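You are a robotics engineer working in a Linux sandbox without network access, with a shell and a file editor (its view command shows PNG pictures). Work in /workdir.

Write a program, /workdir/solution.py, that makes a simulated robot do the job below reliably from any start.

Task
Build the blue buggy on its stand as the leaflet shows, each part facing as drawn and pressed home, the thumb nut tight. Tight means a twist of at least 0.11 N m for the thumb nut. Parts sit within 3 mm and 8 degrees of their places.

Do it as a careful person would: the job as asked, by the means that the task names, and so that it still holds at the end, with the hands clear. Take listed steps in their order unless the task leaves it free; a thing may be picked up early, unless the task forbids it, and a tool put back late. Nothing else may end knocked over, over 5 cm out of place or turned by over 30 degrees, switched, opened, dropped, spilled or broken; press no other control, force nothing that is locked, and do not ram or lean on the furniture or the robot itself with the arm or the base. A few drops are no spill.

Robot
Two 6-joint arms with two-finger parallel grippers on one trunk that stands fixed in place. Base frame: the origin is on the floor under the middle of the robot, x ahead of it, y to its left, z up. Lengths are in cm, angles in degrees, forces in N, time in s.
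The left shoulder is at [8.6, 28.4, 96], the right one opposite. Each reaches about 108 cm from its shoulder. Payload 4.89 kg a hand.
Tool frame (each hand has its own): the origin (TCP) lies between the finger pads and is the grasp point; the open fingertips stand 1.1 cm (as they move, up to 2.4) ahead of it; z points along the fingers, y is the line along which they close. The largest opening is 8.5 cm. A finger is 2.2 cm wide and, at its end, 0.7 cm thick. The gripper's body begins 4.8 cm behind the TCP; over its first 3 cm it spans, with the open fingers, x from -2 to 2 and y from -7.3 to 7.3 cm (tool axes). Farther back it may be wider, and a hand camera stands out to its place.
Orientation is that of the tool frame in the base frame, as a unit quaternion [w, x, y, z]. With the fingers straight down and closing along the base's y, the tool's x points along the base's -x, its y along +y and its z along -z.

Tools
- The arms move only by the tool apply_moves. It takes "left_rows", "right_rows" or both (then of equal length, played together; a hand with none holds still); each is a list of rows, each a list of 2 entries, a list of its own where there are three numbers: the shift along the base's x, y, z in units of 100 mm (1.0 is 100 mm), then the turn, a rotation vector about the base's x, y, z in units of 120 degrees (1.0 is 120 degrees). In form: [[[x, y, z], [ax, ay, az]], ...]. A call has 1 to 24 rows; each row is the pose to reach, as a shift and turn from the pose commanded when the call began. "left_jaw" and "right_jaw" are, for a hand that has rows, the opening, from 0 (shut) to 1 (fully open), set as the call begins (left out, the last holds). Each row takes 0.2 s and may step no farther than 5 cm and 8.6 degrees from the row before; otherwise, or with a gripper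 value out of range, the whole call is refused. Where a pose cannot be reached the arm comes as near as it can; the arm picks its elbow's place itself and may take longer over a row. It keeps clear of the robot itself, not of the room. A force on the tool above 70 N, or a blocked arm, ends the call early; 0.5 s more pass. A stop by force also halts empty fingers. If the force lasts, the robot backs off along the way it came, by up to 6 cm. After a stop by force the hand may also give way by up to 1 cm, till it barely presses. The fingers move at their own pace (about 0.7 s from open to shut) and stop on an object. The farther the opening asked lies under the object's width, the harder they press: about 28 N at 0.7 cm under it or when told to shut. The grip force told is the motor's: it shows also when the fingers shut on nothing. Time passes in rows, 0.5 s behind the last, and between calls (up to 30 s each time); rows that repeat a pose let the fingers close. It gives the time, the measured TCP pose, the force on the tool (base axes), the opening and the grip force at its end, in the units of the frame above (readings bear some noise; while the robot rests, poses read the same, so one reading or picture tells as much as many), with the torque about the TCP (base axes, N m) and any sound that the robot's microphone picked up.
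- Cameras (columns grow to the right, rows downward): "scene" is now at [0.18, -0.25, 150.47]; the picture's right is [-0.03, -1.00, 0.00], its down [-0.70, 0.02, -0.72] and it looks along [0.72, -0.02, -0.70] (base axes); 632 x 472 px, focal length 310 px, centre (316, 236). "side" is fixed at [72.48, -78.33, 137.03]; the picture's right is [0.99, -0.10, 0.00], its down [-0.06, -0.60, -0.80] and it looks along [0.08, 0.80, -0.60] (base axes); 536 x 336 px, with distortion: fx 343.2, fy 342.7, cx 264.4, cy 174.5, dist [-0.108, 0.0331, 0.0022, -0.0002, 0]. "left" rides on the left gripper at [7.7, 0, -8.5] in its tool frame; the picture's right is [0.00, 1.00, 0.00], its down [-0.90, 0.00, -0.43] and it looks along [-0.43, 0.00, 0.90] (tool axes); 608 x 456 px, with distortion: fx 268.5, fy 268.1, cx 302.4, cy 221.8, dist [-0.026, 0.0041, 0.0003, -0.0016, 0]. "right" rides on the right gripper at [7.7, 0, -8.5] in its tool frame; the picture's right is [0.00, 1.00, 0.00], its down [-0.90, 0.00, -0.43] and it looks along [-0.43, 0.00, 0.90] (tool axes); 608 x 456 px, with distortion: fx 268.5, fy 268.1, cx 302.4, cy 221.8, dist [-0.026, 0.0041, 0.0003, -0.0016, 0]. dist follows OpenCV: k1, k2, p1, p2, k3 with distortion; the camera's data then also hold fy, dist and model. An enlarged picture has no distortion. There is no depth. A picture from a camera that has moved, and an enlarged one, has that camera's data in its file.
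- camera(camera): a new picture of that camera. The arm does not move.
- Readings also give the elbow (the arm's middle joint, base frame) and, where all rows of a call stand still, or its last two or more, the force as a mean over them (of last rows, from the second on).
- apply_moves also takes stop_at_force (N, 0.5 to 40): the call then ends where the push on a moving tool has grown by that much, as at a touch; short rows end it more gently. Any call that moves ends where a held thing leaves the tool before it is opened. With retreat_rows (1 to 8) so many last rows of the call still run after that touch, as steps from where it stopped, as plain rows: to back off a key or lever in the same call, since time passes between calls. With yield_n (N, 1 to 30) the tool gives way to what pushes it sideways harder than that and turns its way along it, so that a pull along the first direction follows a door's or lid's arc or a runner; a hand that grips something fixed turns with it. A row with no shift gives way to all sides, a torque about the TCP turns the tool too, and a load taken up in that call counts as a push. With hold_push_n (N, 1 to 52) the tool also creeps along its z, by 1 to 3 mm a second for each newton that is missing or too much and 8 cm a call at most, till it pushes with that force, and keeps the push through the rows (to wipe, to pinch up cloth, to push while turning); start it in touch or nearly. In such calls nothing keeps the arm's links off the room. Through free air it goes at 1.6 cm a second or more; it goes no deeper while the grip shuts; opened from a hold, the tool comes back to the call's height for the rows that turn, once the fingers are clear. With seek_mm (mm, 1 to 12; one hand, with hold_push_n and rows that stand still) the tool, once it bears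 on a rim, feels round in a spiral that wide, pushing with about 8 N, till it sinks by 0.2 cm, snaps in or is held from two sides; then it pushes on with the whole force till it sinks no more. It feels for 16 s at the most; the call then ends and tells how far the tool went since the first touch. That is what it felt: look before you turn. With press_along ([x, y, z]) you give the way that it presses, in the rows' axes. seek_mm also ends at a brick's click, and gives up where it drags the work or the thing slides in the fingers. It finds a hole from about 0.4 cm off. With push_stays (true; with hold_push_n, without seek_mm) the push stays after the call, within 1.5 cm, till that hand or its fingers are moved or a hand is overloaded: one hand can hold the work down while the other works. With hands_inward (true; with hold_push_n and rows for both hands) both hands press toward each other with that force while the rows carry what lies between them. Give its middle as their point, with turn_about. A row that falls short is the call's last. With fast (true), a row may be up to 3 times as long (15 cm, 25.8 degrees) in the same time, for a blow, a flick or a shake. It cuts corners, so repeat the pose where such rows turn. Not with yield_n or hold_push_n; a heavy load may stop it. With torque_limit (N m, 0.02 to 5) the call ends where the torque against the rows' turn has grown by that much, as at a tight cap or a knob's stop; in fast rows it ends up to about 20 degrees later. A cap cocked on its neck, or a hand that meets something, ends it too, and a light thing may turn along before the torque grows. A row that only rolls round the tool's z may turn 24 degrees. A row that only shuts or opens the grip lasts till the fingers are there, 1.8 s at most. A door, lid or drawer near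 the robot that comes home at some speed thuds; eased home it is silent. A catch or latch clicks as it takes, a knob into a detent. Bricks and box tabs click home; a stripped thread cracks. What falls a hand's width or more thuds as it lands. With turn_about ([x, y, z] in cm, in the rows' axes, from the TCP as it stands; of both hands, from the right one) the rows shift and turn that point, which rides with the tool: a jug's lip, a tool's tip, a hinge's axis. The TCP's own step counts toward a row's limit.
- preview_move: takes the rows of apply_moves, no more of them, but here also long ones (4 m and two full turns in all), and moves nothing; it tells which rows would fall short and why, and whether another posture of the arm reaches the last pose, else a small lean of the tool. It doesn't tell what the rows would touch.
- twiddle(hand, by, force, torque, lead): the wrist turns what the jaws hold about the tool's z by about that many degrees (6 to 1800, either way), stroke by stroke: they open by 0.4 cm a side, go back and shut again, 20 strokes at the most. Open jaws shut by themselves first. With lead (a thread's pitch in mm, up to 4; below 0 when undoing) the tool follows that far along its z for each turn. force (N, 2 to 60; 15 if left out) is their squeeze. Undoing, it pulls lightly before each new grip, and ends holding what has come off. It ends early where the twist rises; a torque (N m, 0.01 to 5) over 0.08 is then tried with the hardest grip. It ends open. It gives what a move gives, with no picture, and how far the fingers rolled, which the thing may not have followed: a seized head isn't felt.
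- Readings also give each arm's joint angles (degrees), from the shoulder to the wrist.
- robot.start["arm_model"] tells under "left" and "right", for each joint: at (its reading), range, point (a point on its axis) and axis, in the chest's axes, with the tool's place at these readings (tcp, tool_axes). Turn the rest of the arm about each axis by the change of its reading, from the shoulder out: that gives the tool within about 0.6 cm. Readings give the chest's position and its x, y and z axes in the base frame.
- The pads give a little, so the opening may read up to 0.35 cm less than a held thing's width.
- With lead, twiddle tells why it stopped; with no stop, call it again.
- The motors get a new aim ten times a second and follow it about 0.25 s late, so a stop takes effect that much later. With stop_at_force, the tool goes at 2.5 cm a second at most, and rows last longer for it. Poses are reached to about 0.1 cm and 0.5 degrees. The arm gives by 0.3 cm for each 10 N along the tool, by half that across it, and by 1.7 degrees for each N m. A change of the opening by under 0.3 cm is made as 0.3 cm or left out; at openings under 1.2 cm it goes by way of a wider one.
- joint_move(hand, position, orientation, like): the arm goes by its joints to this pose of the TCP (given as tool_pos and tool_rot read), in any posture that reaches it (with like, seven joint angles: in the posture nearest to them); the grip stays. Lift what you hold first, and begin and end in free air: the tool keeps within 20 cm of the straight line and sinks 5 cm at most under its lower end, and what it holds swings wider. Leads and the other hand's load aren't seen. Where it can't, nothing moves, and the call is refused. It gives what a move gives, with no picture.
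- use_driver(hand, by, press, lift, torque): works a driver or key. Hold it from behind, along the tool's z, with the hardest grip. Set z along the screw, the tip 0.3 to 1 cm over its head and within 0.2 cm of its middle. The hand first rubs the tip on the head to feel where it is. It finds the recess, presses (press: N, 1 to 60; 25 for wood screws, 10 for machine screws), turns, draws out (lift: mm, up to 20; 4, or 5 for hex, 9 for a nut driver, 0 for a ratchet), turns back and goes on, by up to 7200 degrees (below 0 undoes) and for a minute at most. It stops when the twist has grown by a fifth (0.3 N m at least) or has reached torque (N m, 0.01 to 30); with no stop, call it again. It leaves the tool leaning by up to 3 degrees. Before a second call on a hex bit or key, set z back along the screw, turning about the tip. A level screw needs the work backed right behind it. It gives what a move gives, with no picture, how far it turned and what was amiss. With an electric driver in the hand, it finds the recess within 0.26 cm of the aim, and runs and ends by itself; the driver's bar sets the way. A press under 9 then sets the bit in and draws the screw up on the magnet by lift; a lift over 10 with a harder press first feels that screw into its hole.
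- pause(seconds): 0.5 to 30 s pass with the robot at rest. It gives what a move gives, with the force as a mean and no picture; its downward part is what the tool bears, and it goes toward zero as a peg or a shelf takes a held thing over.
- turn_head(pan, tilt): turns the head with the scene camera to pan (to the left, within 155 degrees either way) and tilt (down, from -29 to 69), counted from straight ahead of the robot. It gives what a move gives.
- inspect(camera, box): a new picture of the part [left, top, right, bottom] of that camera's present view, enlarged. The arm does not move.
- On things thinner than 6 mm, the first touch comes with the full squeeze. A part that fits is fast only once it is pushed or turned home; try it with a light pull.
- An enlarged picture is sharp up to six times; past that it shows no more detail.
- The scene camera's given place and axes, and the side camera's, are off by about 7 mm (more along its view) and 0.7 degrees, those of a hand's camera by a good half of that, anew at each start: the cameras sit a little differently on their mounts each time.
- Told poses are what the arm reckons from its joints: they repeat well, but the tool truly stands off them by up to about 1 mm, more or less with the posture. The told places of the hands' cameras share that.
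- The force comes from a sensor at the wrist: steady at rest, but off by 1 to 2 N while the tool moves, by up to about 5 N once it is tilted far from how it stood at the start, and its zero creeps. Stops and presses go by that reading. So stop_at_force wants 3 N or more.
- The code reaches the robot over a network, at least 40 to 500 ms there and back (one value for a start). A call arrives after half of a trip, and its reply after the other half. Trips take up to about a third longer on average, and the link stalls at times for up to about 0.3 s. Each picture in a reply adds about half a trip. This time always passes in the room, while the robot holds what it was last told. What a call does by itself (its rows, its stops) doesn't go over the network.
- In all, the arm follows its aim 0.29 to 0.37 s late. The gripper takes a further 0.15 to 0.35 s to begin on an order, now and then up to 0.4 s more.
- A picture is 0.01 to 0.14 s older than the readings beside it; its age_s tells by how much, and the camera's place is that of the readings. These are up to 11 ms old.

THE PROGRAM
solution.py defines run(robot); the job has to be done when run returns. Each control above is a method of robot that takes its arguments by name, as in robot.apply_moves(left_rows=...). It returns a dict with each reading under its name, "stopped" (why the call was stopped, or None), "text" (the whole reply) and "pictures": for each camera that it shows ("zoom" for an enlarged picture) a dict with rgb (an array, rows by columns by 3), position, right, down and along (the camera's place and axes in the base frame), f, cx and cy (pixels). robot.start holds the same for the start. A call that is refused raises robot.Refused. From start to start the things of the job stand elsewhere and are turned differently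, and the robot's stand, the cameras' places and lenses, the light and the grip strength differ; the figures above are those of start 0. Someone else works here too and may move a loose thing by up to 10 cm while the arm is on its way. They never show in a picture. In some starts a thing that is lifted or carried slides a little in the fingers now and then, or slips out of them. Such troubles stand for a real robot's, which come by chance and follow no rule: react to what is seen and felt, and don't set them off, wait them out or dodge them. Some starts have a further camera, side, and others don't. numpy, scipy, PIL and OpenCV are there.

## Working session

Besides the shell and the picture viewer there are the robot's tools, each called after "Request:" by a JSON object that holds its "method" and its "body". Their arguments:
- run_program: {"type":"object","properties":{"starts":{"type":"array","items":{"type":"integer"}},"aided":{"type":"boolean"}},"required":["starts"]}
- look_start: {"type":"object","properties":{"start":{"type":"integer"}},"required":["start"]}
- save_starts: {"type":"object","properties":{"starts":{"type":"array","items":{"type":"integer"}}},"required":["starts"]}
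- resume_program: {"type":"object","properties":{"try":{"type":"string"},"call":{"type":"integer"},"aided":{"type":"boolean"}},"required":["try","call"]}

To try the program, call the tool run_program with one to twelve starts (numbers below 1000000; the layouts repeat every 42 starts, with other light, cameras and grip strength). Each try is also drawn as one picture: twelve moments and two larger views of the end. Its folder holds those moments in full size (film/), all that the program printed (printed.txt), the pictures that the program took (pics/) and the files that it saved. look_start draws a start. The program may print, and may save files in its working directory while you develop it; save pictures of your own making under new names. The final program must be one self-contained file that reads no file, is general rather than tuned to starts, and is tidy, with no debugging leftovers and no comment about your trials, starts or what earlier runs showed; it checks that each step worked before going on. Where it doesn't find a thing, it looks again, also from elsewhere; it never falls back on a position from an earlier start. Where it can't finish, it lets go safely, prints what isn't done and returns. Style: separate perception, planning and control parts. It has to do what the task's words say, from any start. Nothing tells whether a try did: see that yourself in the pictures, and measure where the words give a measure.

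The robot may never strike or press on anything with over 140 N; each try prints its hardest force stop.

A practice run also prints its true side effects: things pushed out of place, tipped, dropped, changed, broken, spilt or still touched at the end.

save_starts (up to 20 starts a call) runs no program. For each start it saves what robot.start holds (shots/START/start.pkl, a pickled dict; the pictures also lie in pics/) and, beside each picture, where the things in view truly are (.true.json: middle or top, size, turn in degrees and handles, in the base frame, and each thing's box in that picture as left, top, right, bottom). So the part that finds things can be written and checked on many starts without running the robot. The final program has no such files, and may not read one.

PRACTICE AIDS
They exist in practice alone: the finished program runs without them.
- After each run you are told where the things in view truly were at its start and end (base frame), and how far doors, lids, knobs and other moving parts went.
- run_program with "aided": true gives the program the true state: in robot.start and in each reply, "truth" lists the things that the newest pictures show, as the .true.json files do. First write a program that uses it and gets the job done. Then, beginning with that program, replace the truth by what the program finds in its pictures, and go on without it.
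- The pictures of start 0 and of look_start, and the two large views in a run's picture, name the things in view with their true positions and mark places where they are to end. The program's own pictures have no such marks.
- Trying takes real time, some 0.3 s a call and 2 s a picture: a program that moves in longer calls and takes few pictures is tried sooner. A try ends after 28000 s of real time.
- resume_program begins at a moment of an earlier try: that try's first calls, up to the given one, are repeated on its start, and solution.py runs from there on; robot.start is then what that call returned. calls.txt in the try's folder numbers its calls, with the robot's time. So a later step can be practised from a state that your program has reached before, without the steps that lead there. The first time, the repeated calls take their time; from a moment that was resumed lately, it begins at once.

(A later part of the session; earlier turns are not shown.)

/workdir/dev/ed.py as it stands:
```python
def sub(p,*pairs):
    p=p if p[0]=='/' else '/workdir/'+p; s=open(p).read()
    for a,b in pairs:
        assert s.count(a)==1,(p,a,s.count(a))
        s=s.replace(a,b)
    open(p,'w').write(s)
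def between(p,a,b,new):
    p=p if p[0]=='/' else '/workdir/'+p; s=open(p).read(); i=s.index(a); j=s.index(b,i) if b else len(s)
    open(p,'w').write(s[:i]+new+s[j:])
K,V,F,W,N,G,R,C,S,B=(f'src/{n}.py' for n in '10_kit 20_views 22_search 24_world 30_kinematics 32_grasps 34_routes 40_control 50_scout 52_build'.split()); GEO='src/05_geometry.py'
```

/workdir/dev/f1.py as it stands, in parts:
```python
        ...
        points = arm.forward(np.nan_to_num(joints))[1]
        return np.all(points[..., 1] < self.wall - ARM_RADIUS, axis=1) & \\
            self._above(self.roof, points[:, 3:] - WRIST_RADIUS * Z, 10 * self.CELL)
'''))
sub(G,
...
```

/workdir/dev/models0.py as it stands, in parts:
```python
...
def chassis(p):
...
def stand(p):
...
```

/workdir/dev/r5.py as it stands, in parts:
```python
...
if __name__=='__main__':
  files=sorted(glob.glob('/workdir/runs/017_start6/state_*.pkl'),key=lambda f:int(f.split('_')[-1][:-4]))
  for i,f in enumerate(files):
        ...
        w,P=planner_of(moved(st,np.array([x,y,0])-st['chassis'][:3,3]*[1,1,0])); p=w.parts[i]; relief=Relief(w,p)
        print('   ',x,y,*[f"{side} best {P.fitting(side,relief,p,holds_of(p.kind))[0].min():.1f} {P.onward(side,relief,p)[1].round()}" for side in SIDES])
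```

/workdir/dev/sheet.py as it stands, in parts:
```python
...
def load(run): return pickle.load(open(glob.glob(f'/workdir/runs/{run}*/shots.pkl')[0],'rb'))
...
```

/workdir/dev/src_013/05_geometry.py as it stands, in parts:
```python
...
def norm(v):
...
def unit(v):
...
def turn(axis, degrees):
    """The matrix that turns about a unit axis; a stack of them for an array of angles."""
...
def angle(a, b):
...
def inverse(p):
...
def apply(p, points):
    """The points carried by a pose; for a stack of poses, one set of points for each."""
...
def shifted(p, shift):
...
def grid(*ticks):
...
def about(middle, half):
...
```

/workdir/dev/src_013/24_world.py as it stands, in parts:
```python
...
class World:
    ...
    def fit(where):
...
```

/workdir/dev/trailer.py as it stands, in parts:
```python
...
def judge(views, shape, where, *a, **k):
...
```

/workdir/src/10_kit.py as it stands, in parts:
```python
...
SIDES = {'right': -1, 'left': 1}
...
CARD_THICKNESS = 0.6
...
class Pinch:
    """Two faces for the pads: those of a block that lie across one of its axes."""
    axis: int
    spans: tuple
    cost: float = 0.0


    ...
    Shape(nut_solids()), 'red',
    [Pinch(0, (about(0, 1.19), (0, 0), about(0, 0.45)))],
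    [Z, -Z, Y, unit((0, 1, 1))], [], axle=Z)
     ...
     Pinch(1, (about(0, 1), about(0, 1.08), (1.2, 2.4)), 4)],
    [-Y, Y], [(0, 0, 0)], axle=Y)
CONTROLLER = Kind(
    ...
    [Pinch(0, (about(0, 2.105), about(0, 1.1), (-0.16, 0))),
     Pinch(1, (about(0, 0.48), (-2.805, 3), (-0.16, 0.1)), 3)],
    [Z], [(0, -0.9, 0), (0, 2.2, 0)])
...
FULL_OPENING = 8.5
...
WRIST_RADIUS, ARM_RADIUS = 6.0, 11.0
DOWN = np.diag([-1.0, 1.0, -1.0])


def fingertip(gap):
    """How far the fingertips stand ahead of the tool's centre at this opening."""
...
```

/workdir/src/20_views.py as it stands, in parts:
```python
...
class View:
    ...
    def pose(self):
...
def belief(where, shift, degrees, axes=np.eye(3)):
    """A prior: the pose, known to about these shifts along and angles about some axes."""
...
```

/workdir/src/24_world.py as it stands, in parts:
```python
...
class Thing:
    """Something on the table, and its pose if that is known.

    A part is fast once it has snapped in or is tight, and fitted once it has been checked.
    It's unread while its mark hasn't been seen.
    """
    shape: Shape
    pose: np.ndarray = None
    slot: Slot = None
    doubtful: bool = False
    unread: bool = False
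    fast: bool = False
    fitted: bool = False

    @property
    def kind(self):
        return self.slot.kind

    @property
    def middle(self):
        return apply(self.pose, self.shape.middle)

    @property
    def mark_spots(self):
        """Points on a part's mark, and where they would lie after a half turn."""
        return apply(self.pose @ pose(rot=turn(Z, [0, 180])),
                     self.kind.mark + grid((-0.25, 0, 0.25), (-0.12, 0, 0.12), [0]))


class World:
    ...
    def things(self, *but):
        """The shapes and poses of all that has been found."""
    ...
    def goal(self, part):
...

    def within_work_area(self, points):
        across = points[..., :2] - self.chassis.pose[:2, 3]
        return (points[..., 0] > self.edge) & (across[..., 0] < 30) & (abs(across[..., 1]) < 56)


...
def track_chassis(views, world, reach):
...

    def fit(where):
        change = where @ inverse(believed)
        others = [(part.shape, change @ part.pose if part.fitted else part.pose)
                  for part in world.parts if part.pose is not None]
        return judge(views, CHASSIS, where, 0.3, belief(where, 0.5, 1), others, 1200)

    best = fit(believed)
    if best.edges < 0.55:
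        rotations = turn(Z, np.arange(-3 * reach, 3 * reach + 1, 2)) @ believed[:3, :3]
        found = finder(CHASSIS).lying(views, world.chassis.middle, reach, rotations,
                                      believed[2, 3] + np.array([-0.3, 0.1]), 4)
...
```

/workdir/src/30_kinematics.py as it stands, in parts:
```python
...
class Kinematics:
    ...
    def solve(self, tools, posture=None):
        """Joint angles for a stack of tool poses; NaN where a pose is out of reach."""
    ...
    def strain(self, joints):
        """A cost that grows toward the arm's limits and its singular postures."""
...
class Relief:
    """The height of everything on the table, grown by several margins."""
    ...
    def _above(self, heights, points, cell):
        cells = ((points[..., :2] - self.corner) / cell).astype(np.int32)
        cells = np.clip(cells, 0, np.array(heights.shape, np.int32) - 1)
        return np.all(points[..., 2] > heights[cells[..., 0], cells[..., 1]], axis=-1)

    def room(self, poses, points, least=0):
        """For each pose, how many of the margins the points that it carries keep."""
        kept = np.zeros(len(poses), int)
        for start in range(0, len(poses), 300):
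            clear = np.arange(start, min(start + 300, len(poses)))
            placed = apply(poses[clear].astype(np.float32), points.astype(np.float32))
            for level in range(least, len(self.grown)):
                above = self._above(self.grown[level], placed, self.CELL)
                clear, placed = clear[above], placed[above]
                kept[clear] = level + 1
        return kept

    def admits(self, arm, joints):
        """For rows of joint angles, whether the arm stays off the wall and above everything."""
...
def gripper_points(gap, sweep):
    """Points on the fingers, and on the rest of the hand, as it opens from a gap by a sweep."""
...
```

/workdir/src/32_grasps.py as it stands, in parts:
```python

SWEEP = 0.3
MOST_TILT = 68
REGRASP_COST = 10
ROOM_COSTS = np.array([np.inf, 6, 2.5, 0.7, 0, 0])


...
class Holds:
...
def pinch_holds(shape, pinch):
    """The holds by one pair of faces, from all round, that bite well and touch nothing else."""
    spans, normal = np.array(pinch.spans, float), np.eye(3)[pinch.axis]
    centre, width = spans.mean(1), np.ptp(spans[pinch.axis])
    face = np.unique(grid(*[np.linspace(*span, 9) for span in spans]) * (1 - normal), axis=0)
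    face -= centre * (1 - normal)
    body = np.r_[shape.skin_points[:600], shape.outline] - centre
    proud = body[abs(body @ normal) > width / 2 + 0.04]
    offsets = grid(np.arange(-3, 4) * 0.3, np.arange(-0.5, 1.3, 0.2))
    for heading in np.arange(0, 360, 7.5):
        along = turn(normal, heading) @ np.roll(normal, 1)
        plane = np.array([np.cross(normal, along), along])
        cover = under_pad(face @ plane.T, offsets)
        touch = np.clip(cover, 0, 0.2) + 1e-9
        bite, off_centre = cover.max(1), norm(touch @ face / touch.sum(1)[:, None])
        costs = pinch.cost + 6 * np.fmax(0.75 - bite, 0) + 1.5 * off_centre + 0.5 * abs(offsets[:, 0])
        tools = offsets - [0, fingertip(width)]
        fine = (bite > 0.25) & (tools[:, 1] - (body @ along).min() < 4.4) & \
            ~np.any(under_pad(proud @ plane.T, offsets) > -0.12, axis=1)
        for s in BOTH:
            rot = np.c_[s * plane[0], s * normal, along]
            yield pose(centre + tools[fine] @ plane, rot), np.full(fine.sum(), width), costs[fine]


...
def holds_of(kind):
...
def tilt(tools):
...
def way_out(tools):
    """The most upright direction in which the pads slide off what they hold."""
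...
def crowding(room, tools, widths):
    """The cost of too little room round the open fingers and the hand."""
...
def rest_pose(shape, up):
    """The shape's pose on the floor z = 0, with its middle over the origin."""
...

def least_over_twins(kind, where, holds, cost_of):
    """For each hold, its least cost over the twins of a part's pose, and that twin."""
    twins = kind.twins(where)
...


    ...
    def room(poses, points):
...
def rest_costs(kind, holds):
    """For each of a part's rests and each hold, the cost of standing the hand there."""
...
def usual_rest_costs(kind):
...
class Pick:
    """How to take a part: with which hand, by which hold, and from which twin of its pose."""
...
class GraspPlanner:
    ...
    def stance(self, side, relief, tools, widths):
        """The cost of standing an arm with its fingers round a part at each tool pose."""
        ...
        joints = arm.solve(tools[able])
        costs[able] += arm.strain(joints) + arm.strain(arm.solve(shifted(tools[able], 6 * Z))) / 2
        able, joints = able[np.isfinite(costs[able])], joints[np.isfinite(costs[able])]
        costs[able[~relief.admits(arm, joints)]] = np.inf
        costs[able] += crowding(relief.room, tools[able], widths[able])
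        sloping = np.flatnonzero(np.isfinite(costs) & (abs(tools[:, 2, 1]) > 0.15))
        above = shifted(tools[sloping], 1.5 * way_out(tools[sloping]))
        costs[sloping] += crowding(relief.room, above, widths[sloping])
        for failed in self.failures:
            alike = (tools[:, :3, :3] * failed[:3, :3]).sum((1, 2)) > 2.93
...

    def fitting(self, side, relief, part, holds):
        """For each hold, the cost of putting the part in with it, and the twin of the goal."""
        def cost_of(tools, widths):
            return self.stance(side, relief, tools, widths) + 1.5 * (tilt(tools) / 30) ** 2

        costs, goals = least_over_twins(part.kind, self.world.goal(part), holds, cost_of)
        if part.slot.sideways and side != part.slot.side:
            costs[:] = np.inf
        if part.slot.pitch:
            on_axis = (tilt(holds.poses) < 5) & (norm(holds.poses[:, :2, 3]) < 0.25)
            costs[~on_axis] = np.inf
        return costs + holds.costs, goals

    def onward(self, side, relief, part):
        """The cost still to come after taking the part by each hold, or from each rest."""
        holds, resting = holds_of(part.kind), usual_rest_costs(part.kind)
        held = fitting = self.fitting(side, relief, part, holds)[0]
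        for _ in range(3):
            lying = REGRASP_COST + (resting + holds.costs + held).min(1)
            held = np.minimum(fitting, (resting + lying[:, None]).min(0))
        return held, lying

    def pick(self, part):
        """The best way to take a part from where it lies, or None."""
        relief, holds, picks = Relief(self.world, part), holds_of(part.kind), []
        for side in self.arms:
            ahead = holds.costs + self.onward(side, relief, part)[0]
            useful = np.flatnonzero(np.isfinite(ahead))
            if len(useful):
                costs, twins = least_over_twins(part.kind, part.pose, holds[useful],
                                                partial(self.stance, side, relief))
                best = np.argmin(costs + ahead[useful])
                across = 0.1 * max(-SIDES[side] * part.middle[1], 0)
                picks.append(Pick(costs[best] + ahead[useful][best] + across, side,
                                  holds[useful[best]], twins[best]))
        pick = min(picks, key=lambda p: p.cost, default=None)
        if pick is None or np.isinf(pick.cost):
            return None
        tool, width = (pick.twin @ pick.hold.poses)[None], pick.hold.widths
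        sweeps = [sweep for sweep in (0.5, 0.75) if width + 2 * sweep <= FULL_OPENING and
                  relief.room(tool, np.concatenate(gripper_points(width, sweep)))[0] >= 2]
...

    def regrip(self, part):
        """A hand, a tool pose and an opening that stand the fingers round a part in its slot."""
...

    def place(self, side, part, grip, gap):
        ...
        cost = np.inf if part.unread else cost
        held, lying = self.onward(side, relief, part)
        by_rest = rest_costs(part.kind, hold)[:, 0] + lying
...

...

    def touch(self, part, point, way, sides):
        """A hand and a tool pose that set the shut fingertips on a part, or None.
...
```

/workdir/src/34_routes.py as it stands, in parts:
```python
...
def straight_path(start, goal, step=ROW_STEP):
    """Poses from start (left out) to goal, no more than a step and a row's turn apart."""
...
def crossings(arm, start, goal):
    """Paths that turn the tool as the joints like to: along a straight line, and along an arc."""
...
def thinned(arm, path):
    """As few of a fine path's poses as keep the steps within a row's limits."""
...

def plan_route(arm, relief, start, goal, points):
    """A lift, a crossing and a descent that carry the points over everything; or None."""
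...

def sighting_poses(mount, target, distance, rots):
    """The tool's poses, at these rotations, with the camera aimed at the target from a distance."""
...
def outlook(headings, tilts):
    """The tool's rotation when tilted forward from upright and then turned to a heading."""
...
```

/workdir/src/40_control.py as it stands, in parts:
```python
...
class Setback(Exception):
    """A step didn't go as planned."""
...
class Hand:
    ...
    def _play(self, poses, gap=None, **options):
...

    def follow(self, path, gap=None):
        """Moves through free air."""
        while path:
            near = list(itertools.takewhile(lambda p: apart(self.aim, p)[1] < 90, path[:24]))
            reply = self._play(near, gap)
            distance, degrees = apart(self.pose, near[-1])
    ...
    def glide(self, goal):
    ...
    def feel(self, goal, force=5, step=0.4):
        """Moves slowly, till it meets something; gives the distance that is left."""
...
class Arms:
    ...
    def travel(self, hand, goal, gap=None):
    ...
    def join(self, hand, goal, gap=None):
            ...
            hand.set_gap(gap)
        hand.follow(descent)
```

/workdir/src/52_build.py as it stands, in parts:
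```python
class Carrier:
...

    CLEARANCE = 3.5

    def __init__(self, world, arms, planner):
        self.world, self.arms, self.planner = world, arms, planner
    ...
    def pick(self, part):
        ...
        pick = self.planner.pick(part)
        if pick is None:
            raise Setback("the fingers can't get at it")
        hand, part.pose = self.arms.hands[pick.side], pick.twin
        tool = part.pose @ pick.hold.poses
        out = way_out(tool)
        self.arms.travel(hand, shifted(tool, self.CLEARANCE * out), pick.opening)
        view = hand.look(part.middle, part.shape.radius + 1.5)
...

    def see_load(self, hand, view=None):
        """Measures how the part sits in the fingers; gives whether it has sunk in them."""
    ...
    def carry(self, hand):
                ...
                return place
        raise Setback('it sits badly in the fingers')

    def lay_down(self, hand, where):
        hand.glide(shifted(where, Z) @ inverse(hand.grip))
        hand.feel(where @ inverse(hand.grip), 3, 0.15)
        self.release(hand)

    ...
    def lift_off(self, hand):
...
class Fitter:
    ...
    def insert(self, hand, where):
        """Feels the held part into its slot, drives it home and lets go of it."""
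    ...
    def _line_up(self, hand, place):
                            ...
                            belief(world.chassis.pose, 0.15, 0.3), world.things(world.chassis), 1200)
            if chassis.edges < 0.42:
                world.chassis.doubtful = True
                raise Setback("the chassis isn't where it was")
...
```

```bash
cd /workdir/dev; cat > f3.py <<'E'
from ed import *
sub(K,
('''    """Two faces for the pads: those of a block that lie across one of its axes."""
    axis: int
    spans: tuple
    cost: float = 0.0
''','''    """Two faces for the pads, across one axis of a block; holds are tried at every step round it."""
    axis: int
    spans: tuple
    cost: float = 0.0
    step: float = 7.5
'''),
("[Pinch(0, (about(0, 1.19), (0, 0), about(0, 0.45)))],","[Pinch(0, (about(0, 1.19), (0, 0), about(0, 0.45)), step=3)],"),
("    [-Y, Y], [(0, 0, 0)], axle=Y)","    [-Y, Y, Z], [(0, 0, 0)], axle=Y)"),
("""     Pinch(1, (about(0, 0.48), (-2.805, 3), (-0.16, 0.1)), 3)],""","""     Pinch(0, (about(0, 2.045), about(0, 1.1), (0.15, 0.9)), 2),
     Pinch(1, (about(0, 0.48), (-2.805, 3), (-0.16, 0.1)), 3)],"""),
("DOWN = np.diag([-1.0, 1.0, -1.0])\n","DOWN = np.diag([-1.0, 1.0, -1.0])\nTOWARD_CAMERA = unit((7.7, 0, -10))\n"))
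sub(W,
("    fitted: bool = False\n","    fitted: bool = False\n    regrasps: int = 0\n"),
('''    def fit(where):
        prior = belief(where, (0.15, 0.1, 0.15), (2, 6, 2), tool[:3, :3])
        return judge([view], part.shape, where, 0.2, prior, others)

    pads = tool @ pose(1.5 * Z)
    guesses = [shifted(tool @ grip, -sunk * way_out(tool)) for sunk in np.arange(0.2, 1.5, 0.2)]
    guesses += [pads @ pose(rot=turn(Y, degrees)) @ inverse(pads) @ tool @ grip
                for degrees in (-40, -25, -12, 12, 25, 40)]
    kept, slid = fit(tool @ grip), max(map(fit, guesses), key=lambda f: f.evidence)
''','''    def fit(where, degrees):
        prior = belief(where, (0.12, 0.1, 0.12), (1.2, degrees, 1.2), tool[:3, :3])
        return judge([view], part.shape, where, 0.2, prior, others)

    pads, held = tool @ pose(1.5 * Z), tool @ grip
    rivals = [fit(shifted(held, -sunk * way_out(tool)), 2) for sunk in np.arange(0.2, 1.5, 0.2)]
    rivals += [fit(pads @ pose(rot=turn(Y, degrees)) @ inverse(pads) @ held, 6)
               for degrees in (-40, -25, -12, 12, 25, 40)]
    kept, slid = fit(held, 1.2), max(rivals, key=lambda f: f.evidence)
'''),
('''    def within_work_area(self''','''    def resting_places(self):
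        """Points on the bare table and on the cards."""
        on_card = grid(np.arange(-8, 9), np.arange(-7, 8), [CARD_THICKNESS])
        return np.concatenate([np.insert(self.bare_places, 2, self.level, axis=1),
                               *(apply(card.pose, on_card) for card in self.cards.values())])

    def within_work_area(self'''))
sub(N,
('''        return np.all(points[..., 2] > heights[cells[..., 0], cells[..., 1]], axis=-1)
''','''        return points[..., 2] > heights[cells[..., 0], cells[..., 1]]

    def sunk(self, points):
        """For each set of points, the share of them that lies within things."""
        return 1 - self._above(self.grown[0], points, self.CELL).mean(-1)
'''),
("above = self._above(self.grown[level], placed, self.CELL)\n","above = self._above(self.grown[level], placed, self.CELL).all(1)\n"),
("""        return np.all(points[..., 1] < self.wall - ARM_RADIUS, axis=1) & \\
            self._above(self.roof, points[:, 3:] - WRIST_RADIUS * Z, 10 * self.CELL)
""","""        return np.all(points[..., 1] < self.wall - ARM_RADIUS, axis=1) & \\
            self._above(self.roof, points[:, 3:] - WRIST_RADIUS * Z, 10 * self.CELL).all(1)
"""))
sub(G,
("SWEEP = 0.3\n","SWEEP = 0.3\nCLEARANCE = 3.5\n"),
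("np.arange(0, 360, 7.5):","np.arange(0, 360, pinch.step):"),
("""        costs[able] += arm.strain(joints) + arm.strain(arm.solve(shifted(tools[able], 6 * Z))) / 2
""","""        lifted = arm.solve(shifted(tools[able], CLEARANCE * Z))
        costs[able] += (arm.strain(joints) + arm.strain(lifted)) * 0.7
"""),
("""        sloping = np.flatnonzero(np.isfinite(costs) & (abs(tools[:, 2, 1]) > 0.15))
        above = shifted(tools[sloping], 1.5 * way_out(tools[sloping]))
        costs[sloping] += crowding(relief.room, above, widths[sloping])
""","""        for share in (0.33, 0.67, 1):
            sloping = np.flatnonzero(np.isfinite(costs) & (abs(tools[:, 2, 1]) > 0.08))
            above = shifted(tools[sloping], share * CLEARANCE * way_out(tools[sloping]))
            costs[sloping] += crowding(relief.room, above, widths[sloping]) / 2
"""))
between(G,"    def fitting(self","    def regrip(",'''    def fitting(self, side, relief, part, holds):
        """For each hold, the cost of putting the part in with it, and the twin of the goal.

        Beyond the stance, it counts that the tool pushes upright and the camera looks from above.
        """
        def cost_of(tools, widths):
            low_sight = np.fmax(angle(tools[:, :3, :3] @ TOWARD_CAMERA, Z) - 55, 0)
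            return self.stance(side, relief, tools, widths) + 1.5 * (tilt(tools) / 30) ** 2 + \\
                2 * (low_sight / 20) ** 2

        costs, goals = least_over_twins(part.kind, self.world.goal(part), holds, cost_of)
        if part.slot.sideways and side != part.slot.side:
            costs[:] = np.inf
        if part.slot.pitch:
            aside = norm(np.cross(holds.poses[:, :3, 3], holds.poses[:, :3, 2]))
            costs += np.where((tilt(holds.poses) < 5) & (aside < 0.25), tilt(holds.poses), np.inf)
        return costs + holds.costs, goals

    def onward(self, relief, part):
        """The cost still to come after either hand takes a part by each hold, and from each rest."""
        holds, resting = holds_of(part.kind), usual_rest_costs(part.kind)
        held = fitting = np.array([self.fitting(side, relief, part, holds)[0] for side in self.arms])
        for _ in range(3):
            lying = (resting + holds.costs + held.min(0)).min(1) + \\
                REGRASP_COST * (1 + part.regrasps / 2)
            held = np.minimum(fitting, (resting + lying[:, None]).min(0))
        return dict(zip(self.arms, held + holds.costs)), lying

    def pick(self, part):
        """The best way to take a part from where it lies, or None."""
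        relief, holds, picks = Relief(self.world, part), holds_of(part.kind), []
        for side, ahead in self.onward(relief, part)[0].items():
            useful = np.flatnonzero(np.isfinite(ahead))
            if len(useful):
                costs, twins = least_over_twins(part.kind, part.pose, holds[useful],
                                                partial(self.stance, side, relief))
                costs += ahead[useful] + 0.1 * max(-SIDES[side] * part.middle[1], 0)
                best = costs.argmin()
                picks.append(Pick(costs[best], side, holds[useful[best]], twins[best]))
        pick = min(picks, key=lambda p: p.cost, default=None)
        if pick is None or np.isinf(pick.cost):
            return None
        tool, width = pick.twin @ pick.hold.poses, pick.hold.widths
        way_down = shifted(tool, np.linspace(0, CLEARANCE, 4)[:, None] * way_out(tool))
        sweeps = [sweep for sweep in (0.5, 0.75) if width + 2 * sweep <= FULL_OPENING and
                  relief.room(way_down, np.concatenate(gripper_points(width, sweep))).min() >= 2]
        pick.opening = width + 2 * max(sweeps, default=SWEEP)
        return pick

''')
between(G,"        held, lying = self.onward(side, relief, part)","    def touch(",'''        ahead, lying = self.onward(relief, part)
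        by_rest = rest_costs(part.kind, hold)[:, 0] + lying
        for rest in np.argsort(by_rest):
            if by_rest[rest] < cost - 3:
                where = self._resting_place(side, relief, part, hold, rest, ahead)
                if where is not None:
                    return where, False
        return (goal, True) if np.isfinite(cost) else None

    def _resting_place(self, side, relief, part, hold, rest, ahead):
        """A free place and a heading at which the part can be laid down and taken up anew."""
        kind, holds, spots = part.kind, holds_of(part.kind), self.world.resting_places()
        flat, brink = rest_pose(kind.shape, kind.rests[rest]), self.world.edge + kind.shape.radius
        spots = spots[(relief.room(pose(spots), yard(kind.shape)) >= 3) & (spots[:, 0] > brink + 1.5)]
        if not len(spots):
            return None
        spots = np.random.default_rng(len(self.failures)).permutation(spots)[:150]
        stands = pose(spots[:, None], turn(Z, np.arange(0, 360, 15))).reshape(-1, 4, 4)

        def cost_at(places, hand, by):
            twin = least_over_twins(kind, flat, by, on_bare_table)[1][0]
            return twin, self.stance(hand, relief, places @ twin @ by.poses[0],
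                                     by.widths.repeat(len(places)))

        laid, costs = cost_at(stands, side, hold)
        costs += 4 * np.exp((brink - stands[:, 0, 3]) / 3) + \\
            0.03 * abs(stands[:, 1, 3] - self.world.chassis.pose[1, 3])
        short, retakes = np.argsort(costs)[:900], []
        for taker, rest_of_way in ahead.items():
            ranked = np.argsort(usual_rest_costs(kind)[rest] + rest_of_way)[:100]
            unlike = np.unique(holds.poses[ranked, :3, :3].round(2), True, axis=0)[1]
            retakes += [cost_at(stands[short], taker, holds[[k]])[1] + rest_of_way[k]
                        for k in ranked[np.sort(unlike)[:6]]]
        costs = costs[short] + np.min(retakes, axis=0)
        return stands[short[costs.argmin()]] @ laid if np.isfinite(costs.min()) else None

    def nudge(self, part):
        """A hand, a tool pose and a stroke of its shut fingers that push a part into the open."""
        relief, with_part = Relief(self.world, part), Relief(self.world)
        body = apply(part.pose, 0.85 * part.shape.skin_points[:150] + 0.15 * part.shape.middle)
        foot = np.r_[part.middle[:2], apply(part.pose, part.shape.outline)[:, 2].min()]
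        rots = outlook(*grid(np.arange(0, 360, 90), (-20, 0, 20)).T)
        backs, heights = grid(np.arange(1.5, 5.1, 0.5), (0.3, 0.6, 0.9)).T
        plans = []
        for heading, side in itertools.product(range(0, 360, 20), self.arms):
            way = turn(Z, heading) @ X
            sunk = relief.sunk(body + np.linspace(0, NUDGE, 7)[:, None, None] * way)
            cost = 100 * (sunk.max() - sunk[0]) + 20 * relief.sunk(foot + NUDGE * way + yard(part.shape))
            tips = foot - backs[:, None] * way + heights[:, None] * Z
            tools = pose(tips[:, None], turn(Z, heading) @ rots).reshape(-1, 4, 4) @ \\
                pose(-fingertip(0) * Z)
            costs = self.stance(side, with_part, tools, np.zeros(len(tools))) + \\
                (backs + 3 * heights).repeat(len(rots))
            for best in np.argsort(costs)[:4]:
                back = backs[best // len(rots)]
                stroke = way * (back + ((body - foot) @ way).min() - 1.2 + NUDGE)
                path = shifted(tools[best], np.linspace(0, 1, 8)[:, None] * stroke)
                along = self.stance(side, relief, path, np.zeros(len(path))).max()
                plans.append((cost + costs[best] + along, side, tools[best], stroke))
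        cost, *plan = min(plans, key=lambda p: p[0])
        return plan if np.isfinite(cost) else None

''')
sub(G,
("REGRASP_COST = 10\n","REGRASP_COST = 10\nNUDGE = 2.5\n"),
('''def least_over_twins(''','''def yard(shape):
    """Points just over the floor on which a shape and the fingers round it stand."""
    reach = np.array([0, 0.3, 0.6, 1]) * (shape.radius + 1.5)
    return (reach[:, None, None] * (turn(Z, np.arange(0, 360, 20)) @ X)).reshape(-1, 3) + 0.4 * Z


def least_over_twins('''))
between(R,"def plan_route(","def sighting_poses",'''def lifts(arm, relief, tool, heights):
    """The tool's pose lifted to each height, or as near to it as the arm goes."""
    poses = shifted(tool, np.fmax(heights - tool[2, 3], 0)[:, None] * Z)
    joints = arm.solve(poses)
    able = np.logical_and.accumulate((joints[:, 2] > 10) & relief.admits(arm, joints))
    return poses[np.minimum(np.arange(len(poses)), max(able.sum() - 1, 0))]


def plan_route(arm, relief, start, goal, points):
    """A lift, a crossing and a descent that carry the points over everything; or None."""
    heights = min(start[2, 3], goal[2, 3]) + np.arange(0, 32, 1.0)
    for up, over in zip(lifts(arm, relief, start, heights), lifts(arm, relief, goal, heights)):
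        for path in crossings(arm, up, over):
            joints = arm.solve(path)
            if not np.isnan(joints).any() and abs(np.diff(joints, axis=0)).max() < 8 and \\
                    relief.admits(arm, joints).all() and np.all(relief.room(path, points, 4) == 5):
                return straight_path(start, up), thinned(arm, path), straight_path(over, goal, 1)
    return None


''')
sub(C,
('''    def follow(self, path, gap=None):
        """Moves through free air."""''','''    def follow(self, path, gap=None, **options):
        """Moves through free air."""'''),
("reply = self._play(near, gap)","reply = self._play(near, gap, **options)"),
("        hand.follow(descent)\n","        hand.follow(descent, stop_at_force=10)\n"))
s=open('/workdir/'+B).read().replace('self.CLEARANCE','CLEARANCE').replace("    CLEARANCE = 3.5\n\n",""); open('/workdir/'+B,'w').write(s)
sub(B,
("""        if pick is None:
            raise Setback""","""        if pick is None:
            self.nudge(part)
            raise Setback"""),
('''    def see_load(self''','''    def nudge(self, part):
        """Pushes a part away from what it lies against, if there is a way to."""
        plan = self.planner.nudge(part)
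        if plan is not None:
            side, tool, stroke = plan
            hand = self.arms.hands[side]
            self.planner.failures.append(tool)
            self.arms.travel(hand, shifted(tool, CLEARANCE * Z), 0)
            if hand.feel(tool) < 0.2:
                left = hand.feel(shifted(tool, stroke), 4, 0.25)
                part.pose = shifted(part.pose, unit(stroke) * max(NUDGE - left, 0))
                hand.glide(shifted(hand.pose, -0.2 * unit(stroke)))
            self.lift_off(hand)

    def see_load(self'''),
("""        raise Setback('it sits badly in the fingers')

    def lay_down(self, hand, where):
        hand.glide(shifted(where, Z) @ inverse(hand.grip))
        hand.feel(where @ inverse(hand.grip), 3, 0.15)
""","""        self.planner.failures.append(self.taken_from)
        raise Setback('it sits badly in the fingers')

    def lay_down(self, hand, where):
        tool = where @ inverse(hand.grip)
        hand.glide(shifted(tool, Z))
        hand.feel(tool, 3, 0.15)
        hand.load.regrasps += 1
        self.planner.failures.append(tool)
"""),
("            if chassis.edges < 0.42:\n","            if chassis.edges < 0.42 and chassis.seen > 40:\n"))
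E
python3 f3.py; sed -i 's/P.onward(side,relief,p)\[1\].round()}" for side in SIDES\]/""}" for side in SIDES],P.onward(relief,p)[1].round()/' r5.py; sed -i "s/{\"\"}//" r5.py; time python3 r5.py
```

```text
right motor
    78.3 -5 right best 1.6  left best 1.9  [13. 46. 29.]
    78.3 10 right best 1.8  left best 1.7  [13. 46. 29.]
    83.3 0 right best 1.8  left best 2.3  [13. 46. 29.]
    83.3 5 right best 2.0  left best 1.8  [13. 46. 29.]
left motor
    78.3 -5 right best 1.7  left best 1.7  [46. 13. 29.]
    78.3 10 right best 2.5  left best 1.6  [46. 13. 29.]
    83.3 0 right best 2.3  left best 1.8  [46. 13. 29.]
    83.3 5 right best 2.7  left best 1.7  [46. 13. 29.]
motor clamp
    78.3 -5 right best 0.7  left best 0.9  [17.]
    78.3 10 right best 1.3  left best 0.7  [17.]
    83.3 0 right best 1.3  left best 1.3  [18.]
    83.3 5 right best 1.9  left best 0.9  [18.]
thumb nut
    78.3 -5 right best 0.3  left best 0.9  [10. 46. 26. 14.]
    78.3 10 right best inf  left best 0.2  [10. 46. 26. 14.]
    83.3 0 right best 4.5  left best 4.5  [15. 48. 28. 16.]
    83.3 5 right best inf  left best 0.7  [11. 46. 26. 14.]
right wheel
    78.3 -5 right best 1.8  left best inf  [18. 25. 13.]
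    78.3 10 right best 1.9  left best inf  [18. 25. 13.]
    83.3 0 right best 1.9  left best inf  [18. 25. 13.]
    83.3 5 right best 1.9  left best inf  [18. 25. 13.]
left wheel
    78.3 -5 right best inf  left best 1.9  [18. 25. 13.]
    78.3 10 right best inf  left best 1.8  [18. 25. 13.]
    83.3 0 right best inf  left best 1.9  [18. 25. 13.]
    83.3 5 right best inf  left best 1.9  [18. 25. 13.]
controller
    78.3 -5 right best 3.2  left best 3.3  [17.]
    78.3 10 right best 3.3  left best 3.2  [17.]
    83.3 0 right best 3.3  left best 3.3  [17.]
    83.3 5 right best 3.3  left best 3.3  [17.]
driver shield
    78.3 -5 right best 0.4  left best 0.5  [11.]
    78.3 10 right best 0.5  left best 0.4  [11.]
    83.3 0 right best 0.5  left best 0.5  [11.]
    83.3 5 right best 0.6  left best 0.5  [11.]
battery pack
    78.3 -5 right best 2.2  left best 3.1  [14. 28. 25. 39.]
    78.3 10 right best 3.8  left best 2.1  [13. 27. 25. 39.]
    83.3 0 right best 3.4  left best 3.4  [15. 29. 25. 39.]
    83.3 5 right best 4.2  left best 3.1  [15. 29. 25. 39.]
receiver
    78.3 -5 right best 1.3  left best 1.3  [56. 23. 45. 45. 40.]
    78.3 10 right best 1.6  left best 1.3  [33. 23. 45. 45. 40.]
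    83.3 0 right best 1.5  left best 1.5  [56. 23. 45. 45. 40.]
    83.3 5 right best 1.7  left best 1.3  [56. 23. 45. 45. 40.]
distance sensor
    78.3 -5 right best 0.6  left best 0.6  [21. 35.]
    78.3 10 right best 0.6  left best 0.6  [24. 35.]
    83.3 0 right best 0.6  left best 0.6  [22. 36.]
    83.3 5 right best 0.6  left best 0.6  [22. 36.]
right lamp
    78.3 -5 right best 0.2  left best 0.2  [30. 19. 43. 43.]
    78.3 10 right best 0.2  left best 0.2  [30. 19. 43. 43.]
    83.3 0 right best 0.2  left best 0.2  [30. 19. 43. 43.]
    83.3 5 right best 0.2  left best 0.2  [30. 19. 43. 43.]
left lamp
    78.3 -5 right best 0.2  left best 0.2  [19. 30. 43. 43.]
    78.3 10 right best 0.2  left best 0.2  [19. 30. 43. 43.]
    83.3 0 right best 0.2  left best 0.2  [19. 30. 43. 43.]
    83.3 5 right best 0.2  left best 0.2  [19. 30. 43. 43.]
real	2m14.361s
user	2m21.616s
sys	0m0.155s
```

```bash
cd /workdir; ls; wc -l src/*.py; ls runs | tail -20; ls dev
```

```text
dev
pics
runs
shots
solution.py
src
start0
stats.py
v.png
v1.png
v2.png
v3.png
    17 src/00_head.py
   272 src/05_geometry.py
   385 src/10_kit.py
   197 src/20_views.py
   188 src/22_search.py
   305 src/24_world.py
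   152 src/30_kinematics.py
   308 src/32_grasps.py
    88 src/34_routes.py
   225 src/40_control.py
   180 src/50_scout.py
   333 src/52_build.py
  2650 total
008_start9
009_start0
010_start15
010_start22
010_start6
010_start9
011_start4
012_start4
013_start4
014_start4
015_start4
016_start4
017_start0
017_start1
017_start2
017_start3
017_start5
017_start6
017_start7
017_start8
a1.py
build.py
c1.py
cal_009_start0.pkl
cal_010_start15.pkl
cal_010_start22.pkl
cal_010_start6.pkl
cal_010_start9.pkl
d1.py
d2.py
d3.py
d4.py
d5.py
d6.py
d7.py
d8.py
d9.py
d_right.npy
data.py
dims.py
e1.py
e_right.npy
ed.py
env.py
ev.sh
f1.py
f2.py
f3.py
h1.py
ins.py
k0.py
k1.py
kin0.py
lg.sh
lib0.py
m1.py
m2.py
models0.py
p1.py
p2.py
p_battery.json
p_chassis.json
p_clamp.json
p_controller.json
p_lamp.json
p_lcard.json
p_motor.json
p_nut.json
p_rcard.json
p_receiver.json
p_sensor.json
p_shield.json
p_stand.json
p_wheel.json
paints0.py
poses.pkl
r1.py
r2.py
r3.py
r4.py
r5.py
r6.py
r7.py
s1.py
s2.py
sheet.py
show.py
src_013
src_old
t1.py
t2.py
trailer.py
tri.py
w1.py
w2.py
w3.py
x_nut.py
x_pos.py
x_tip.py
```

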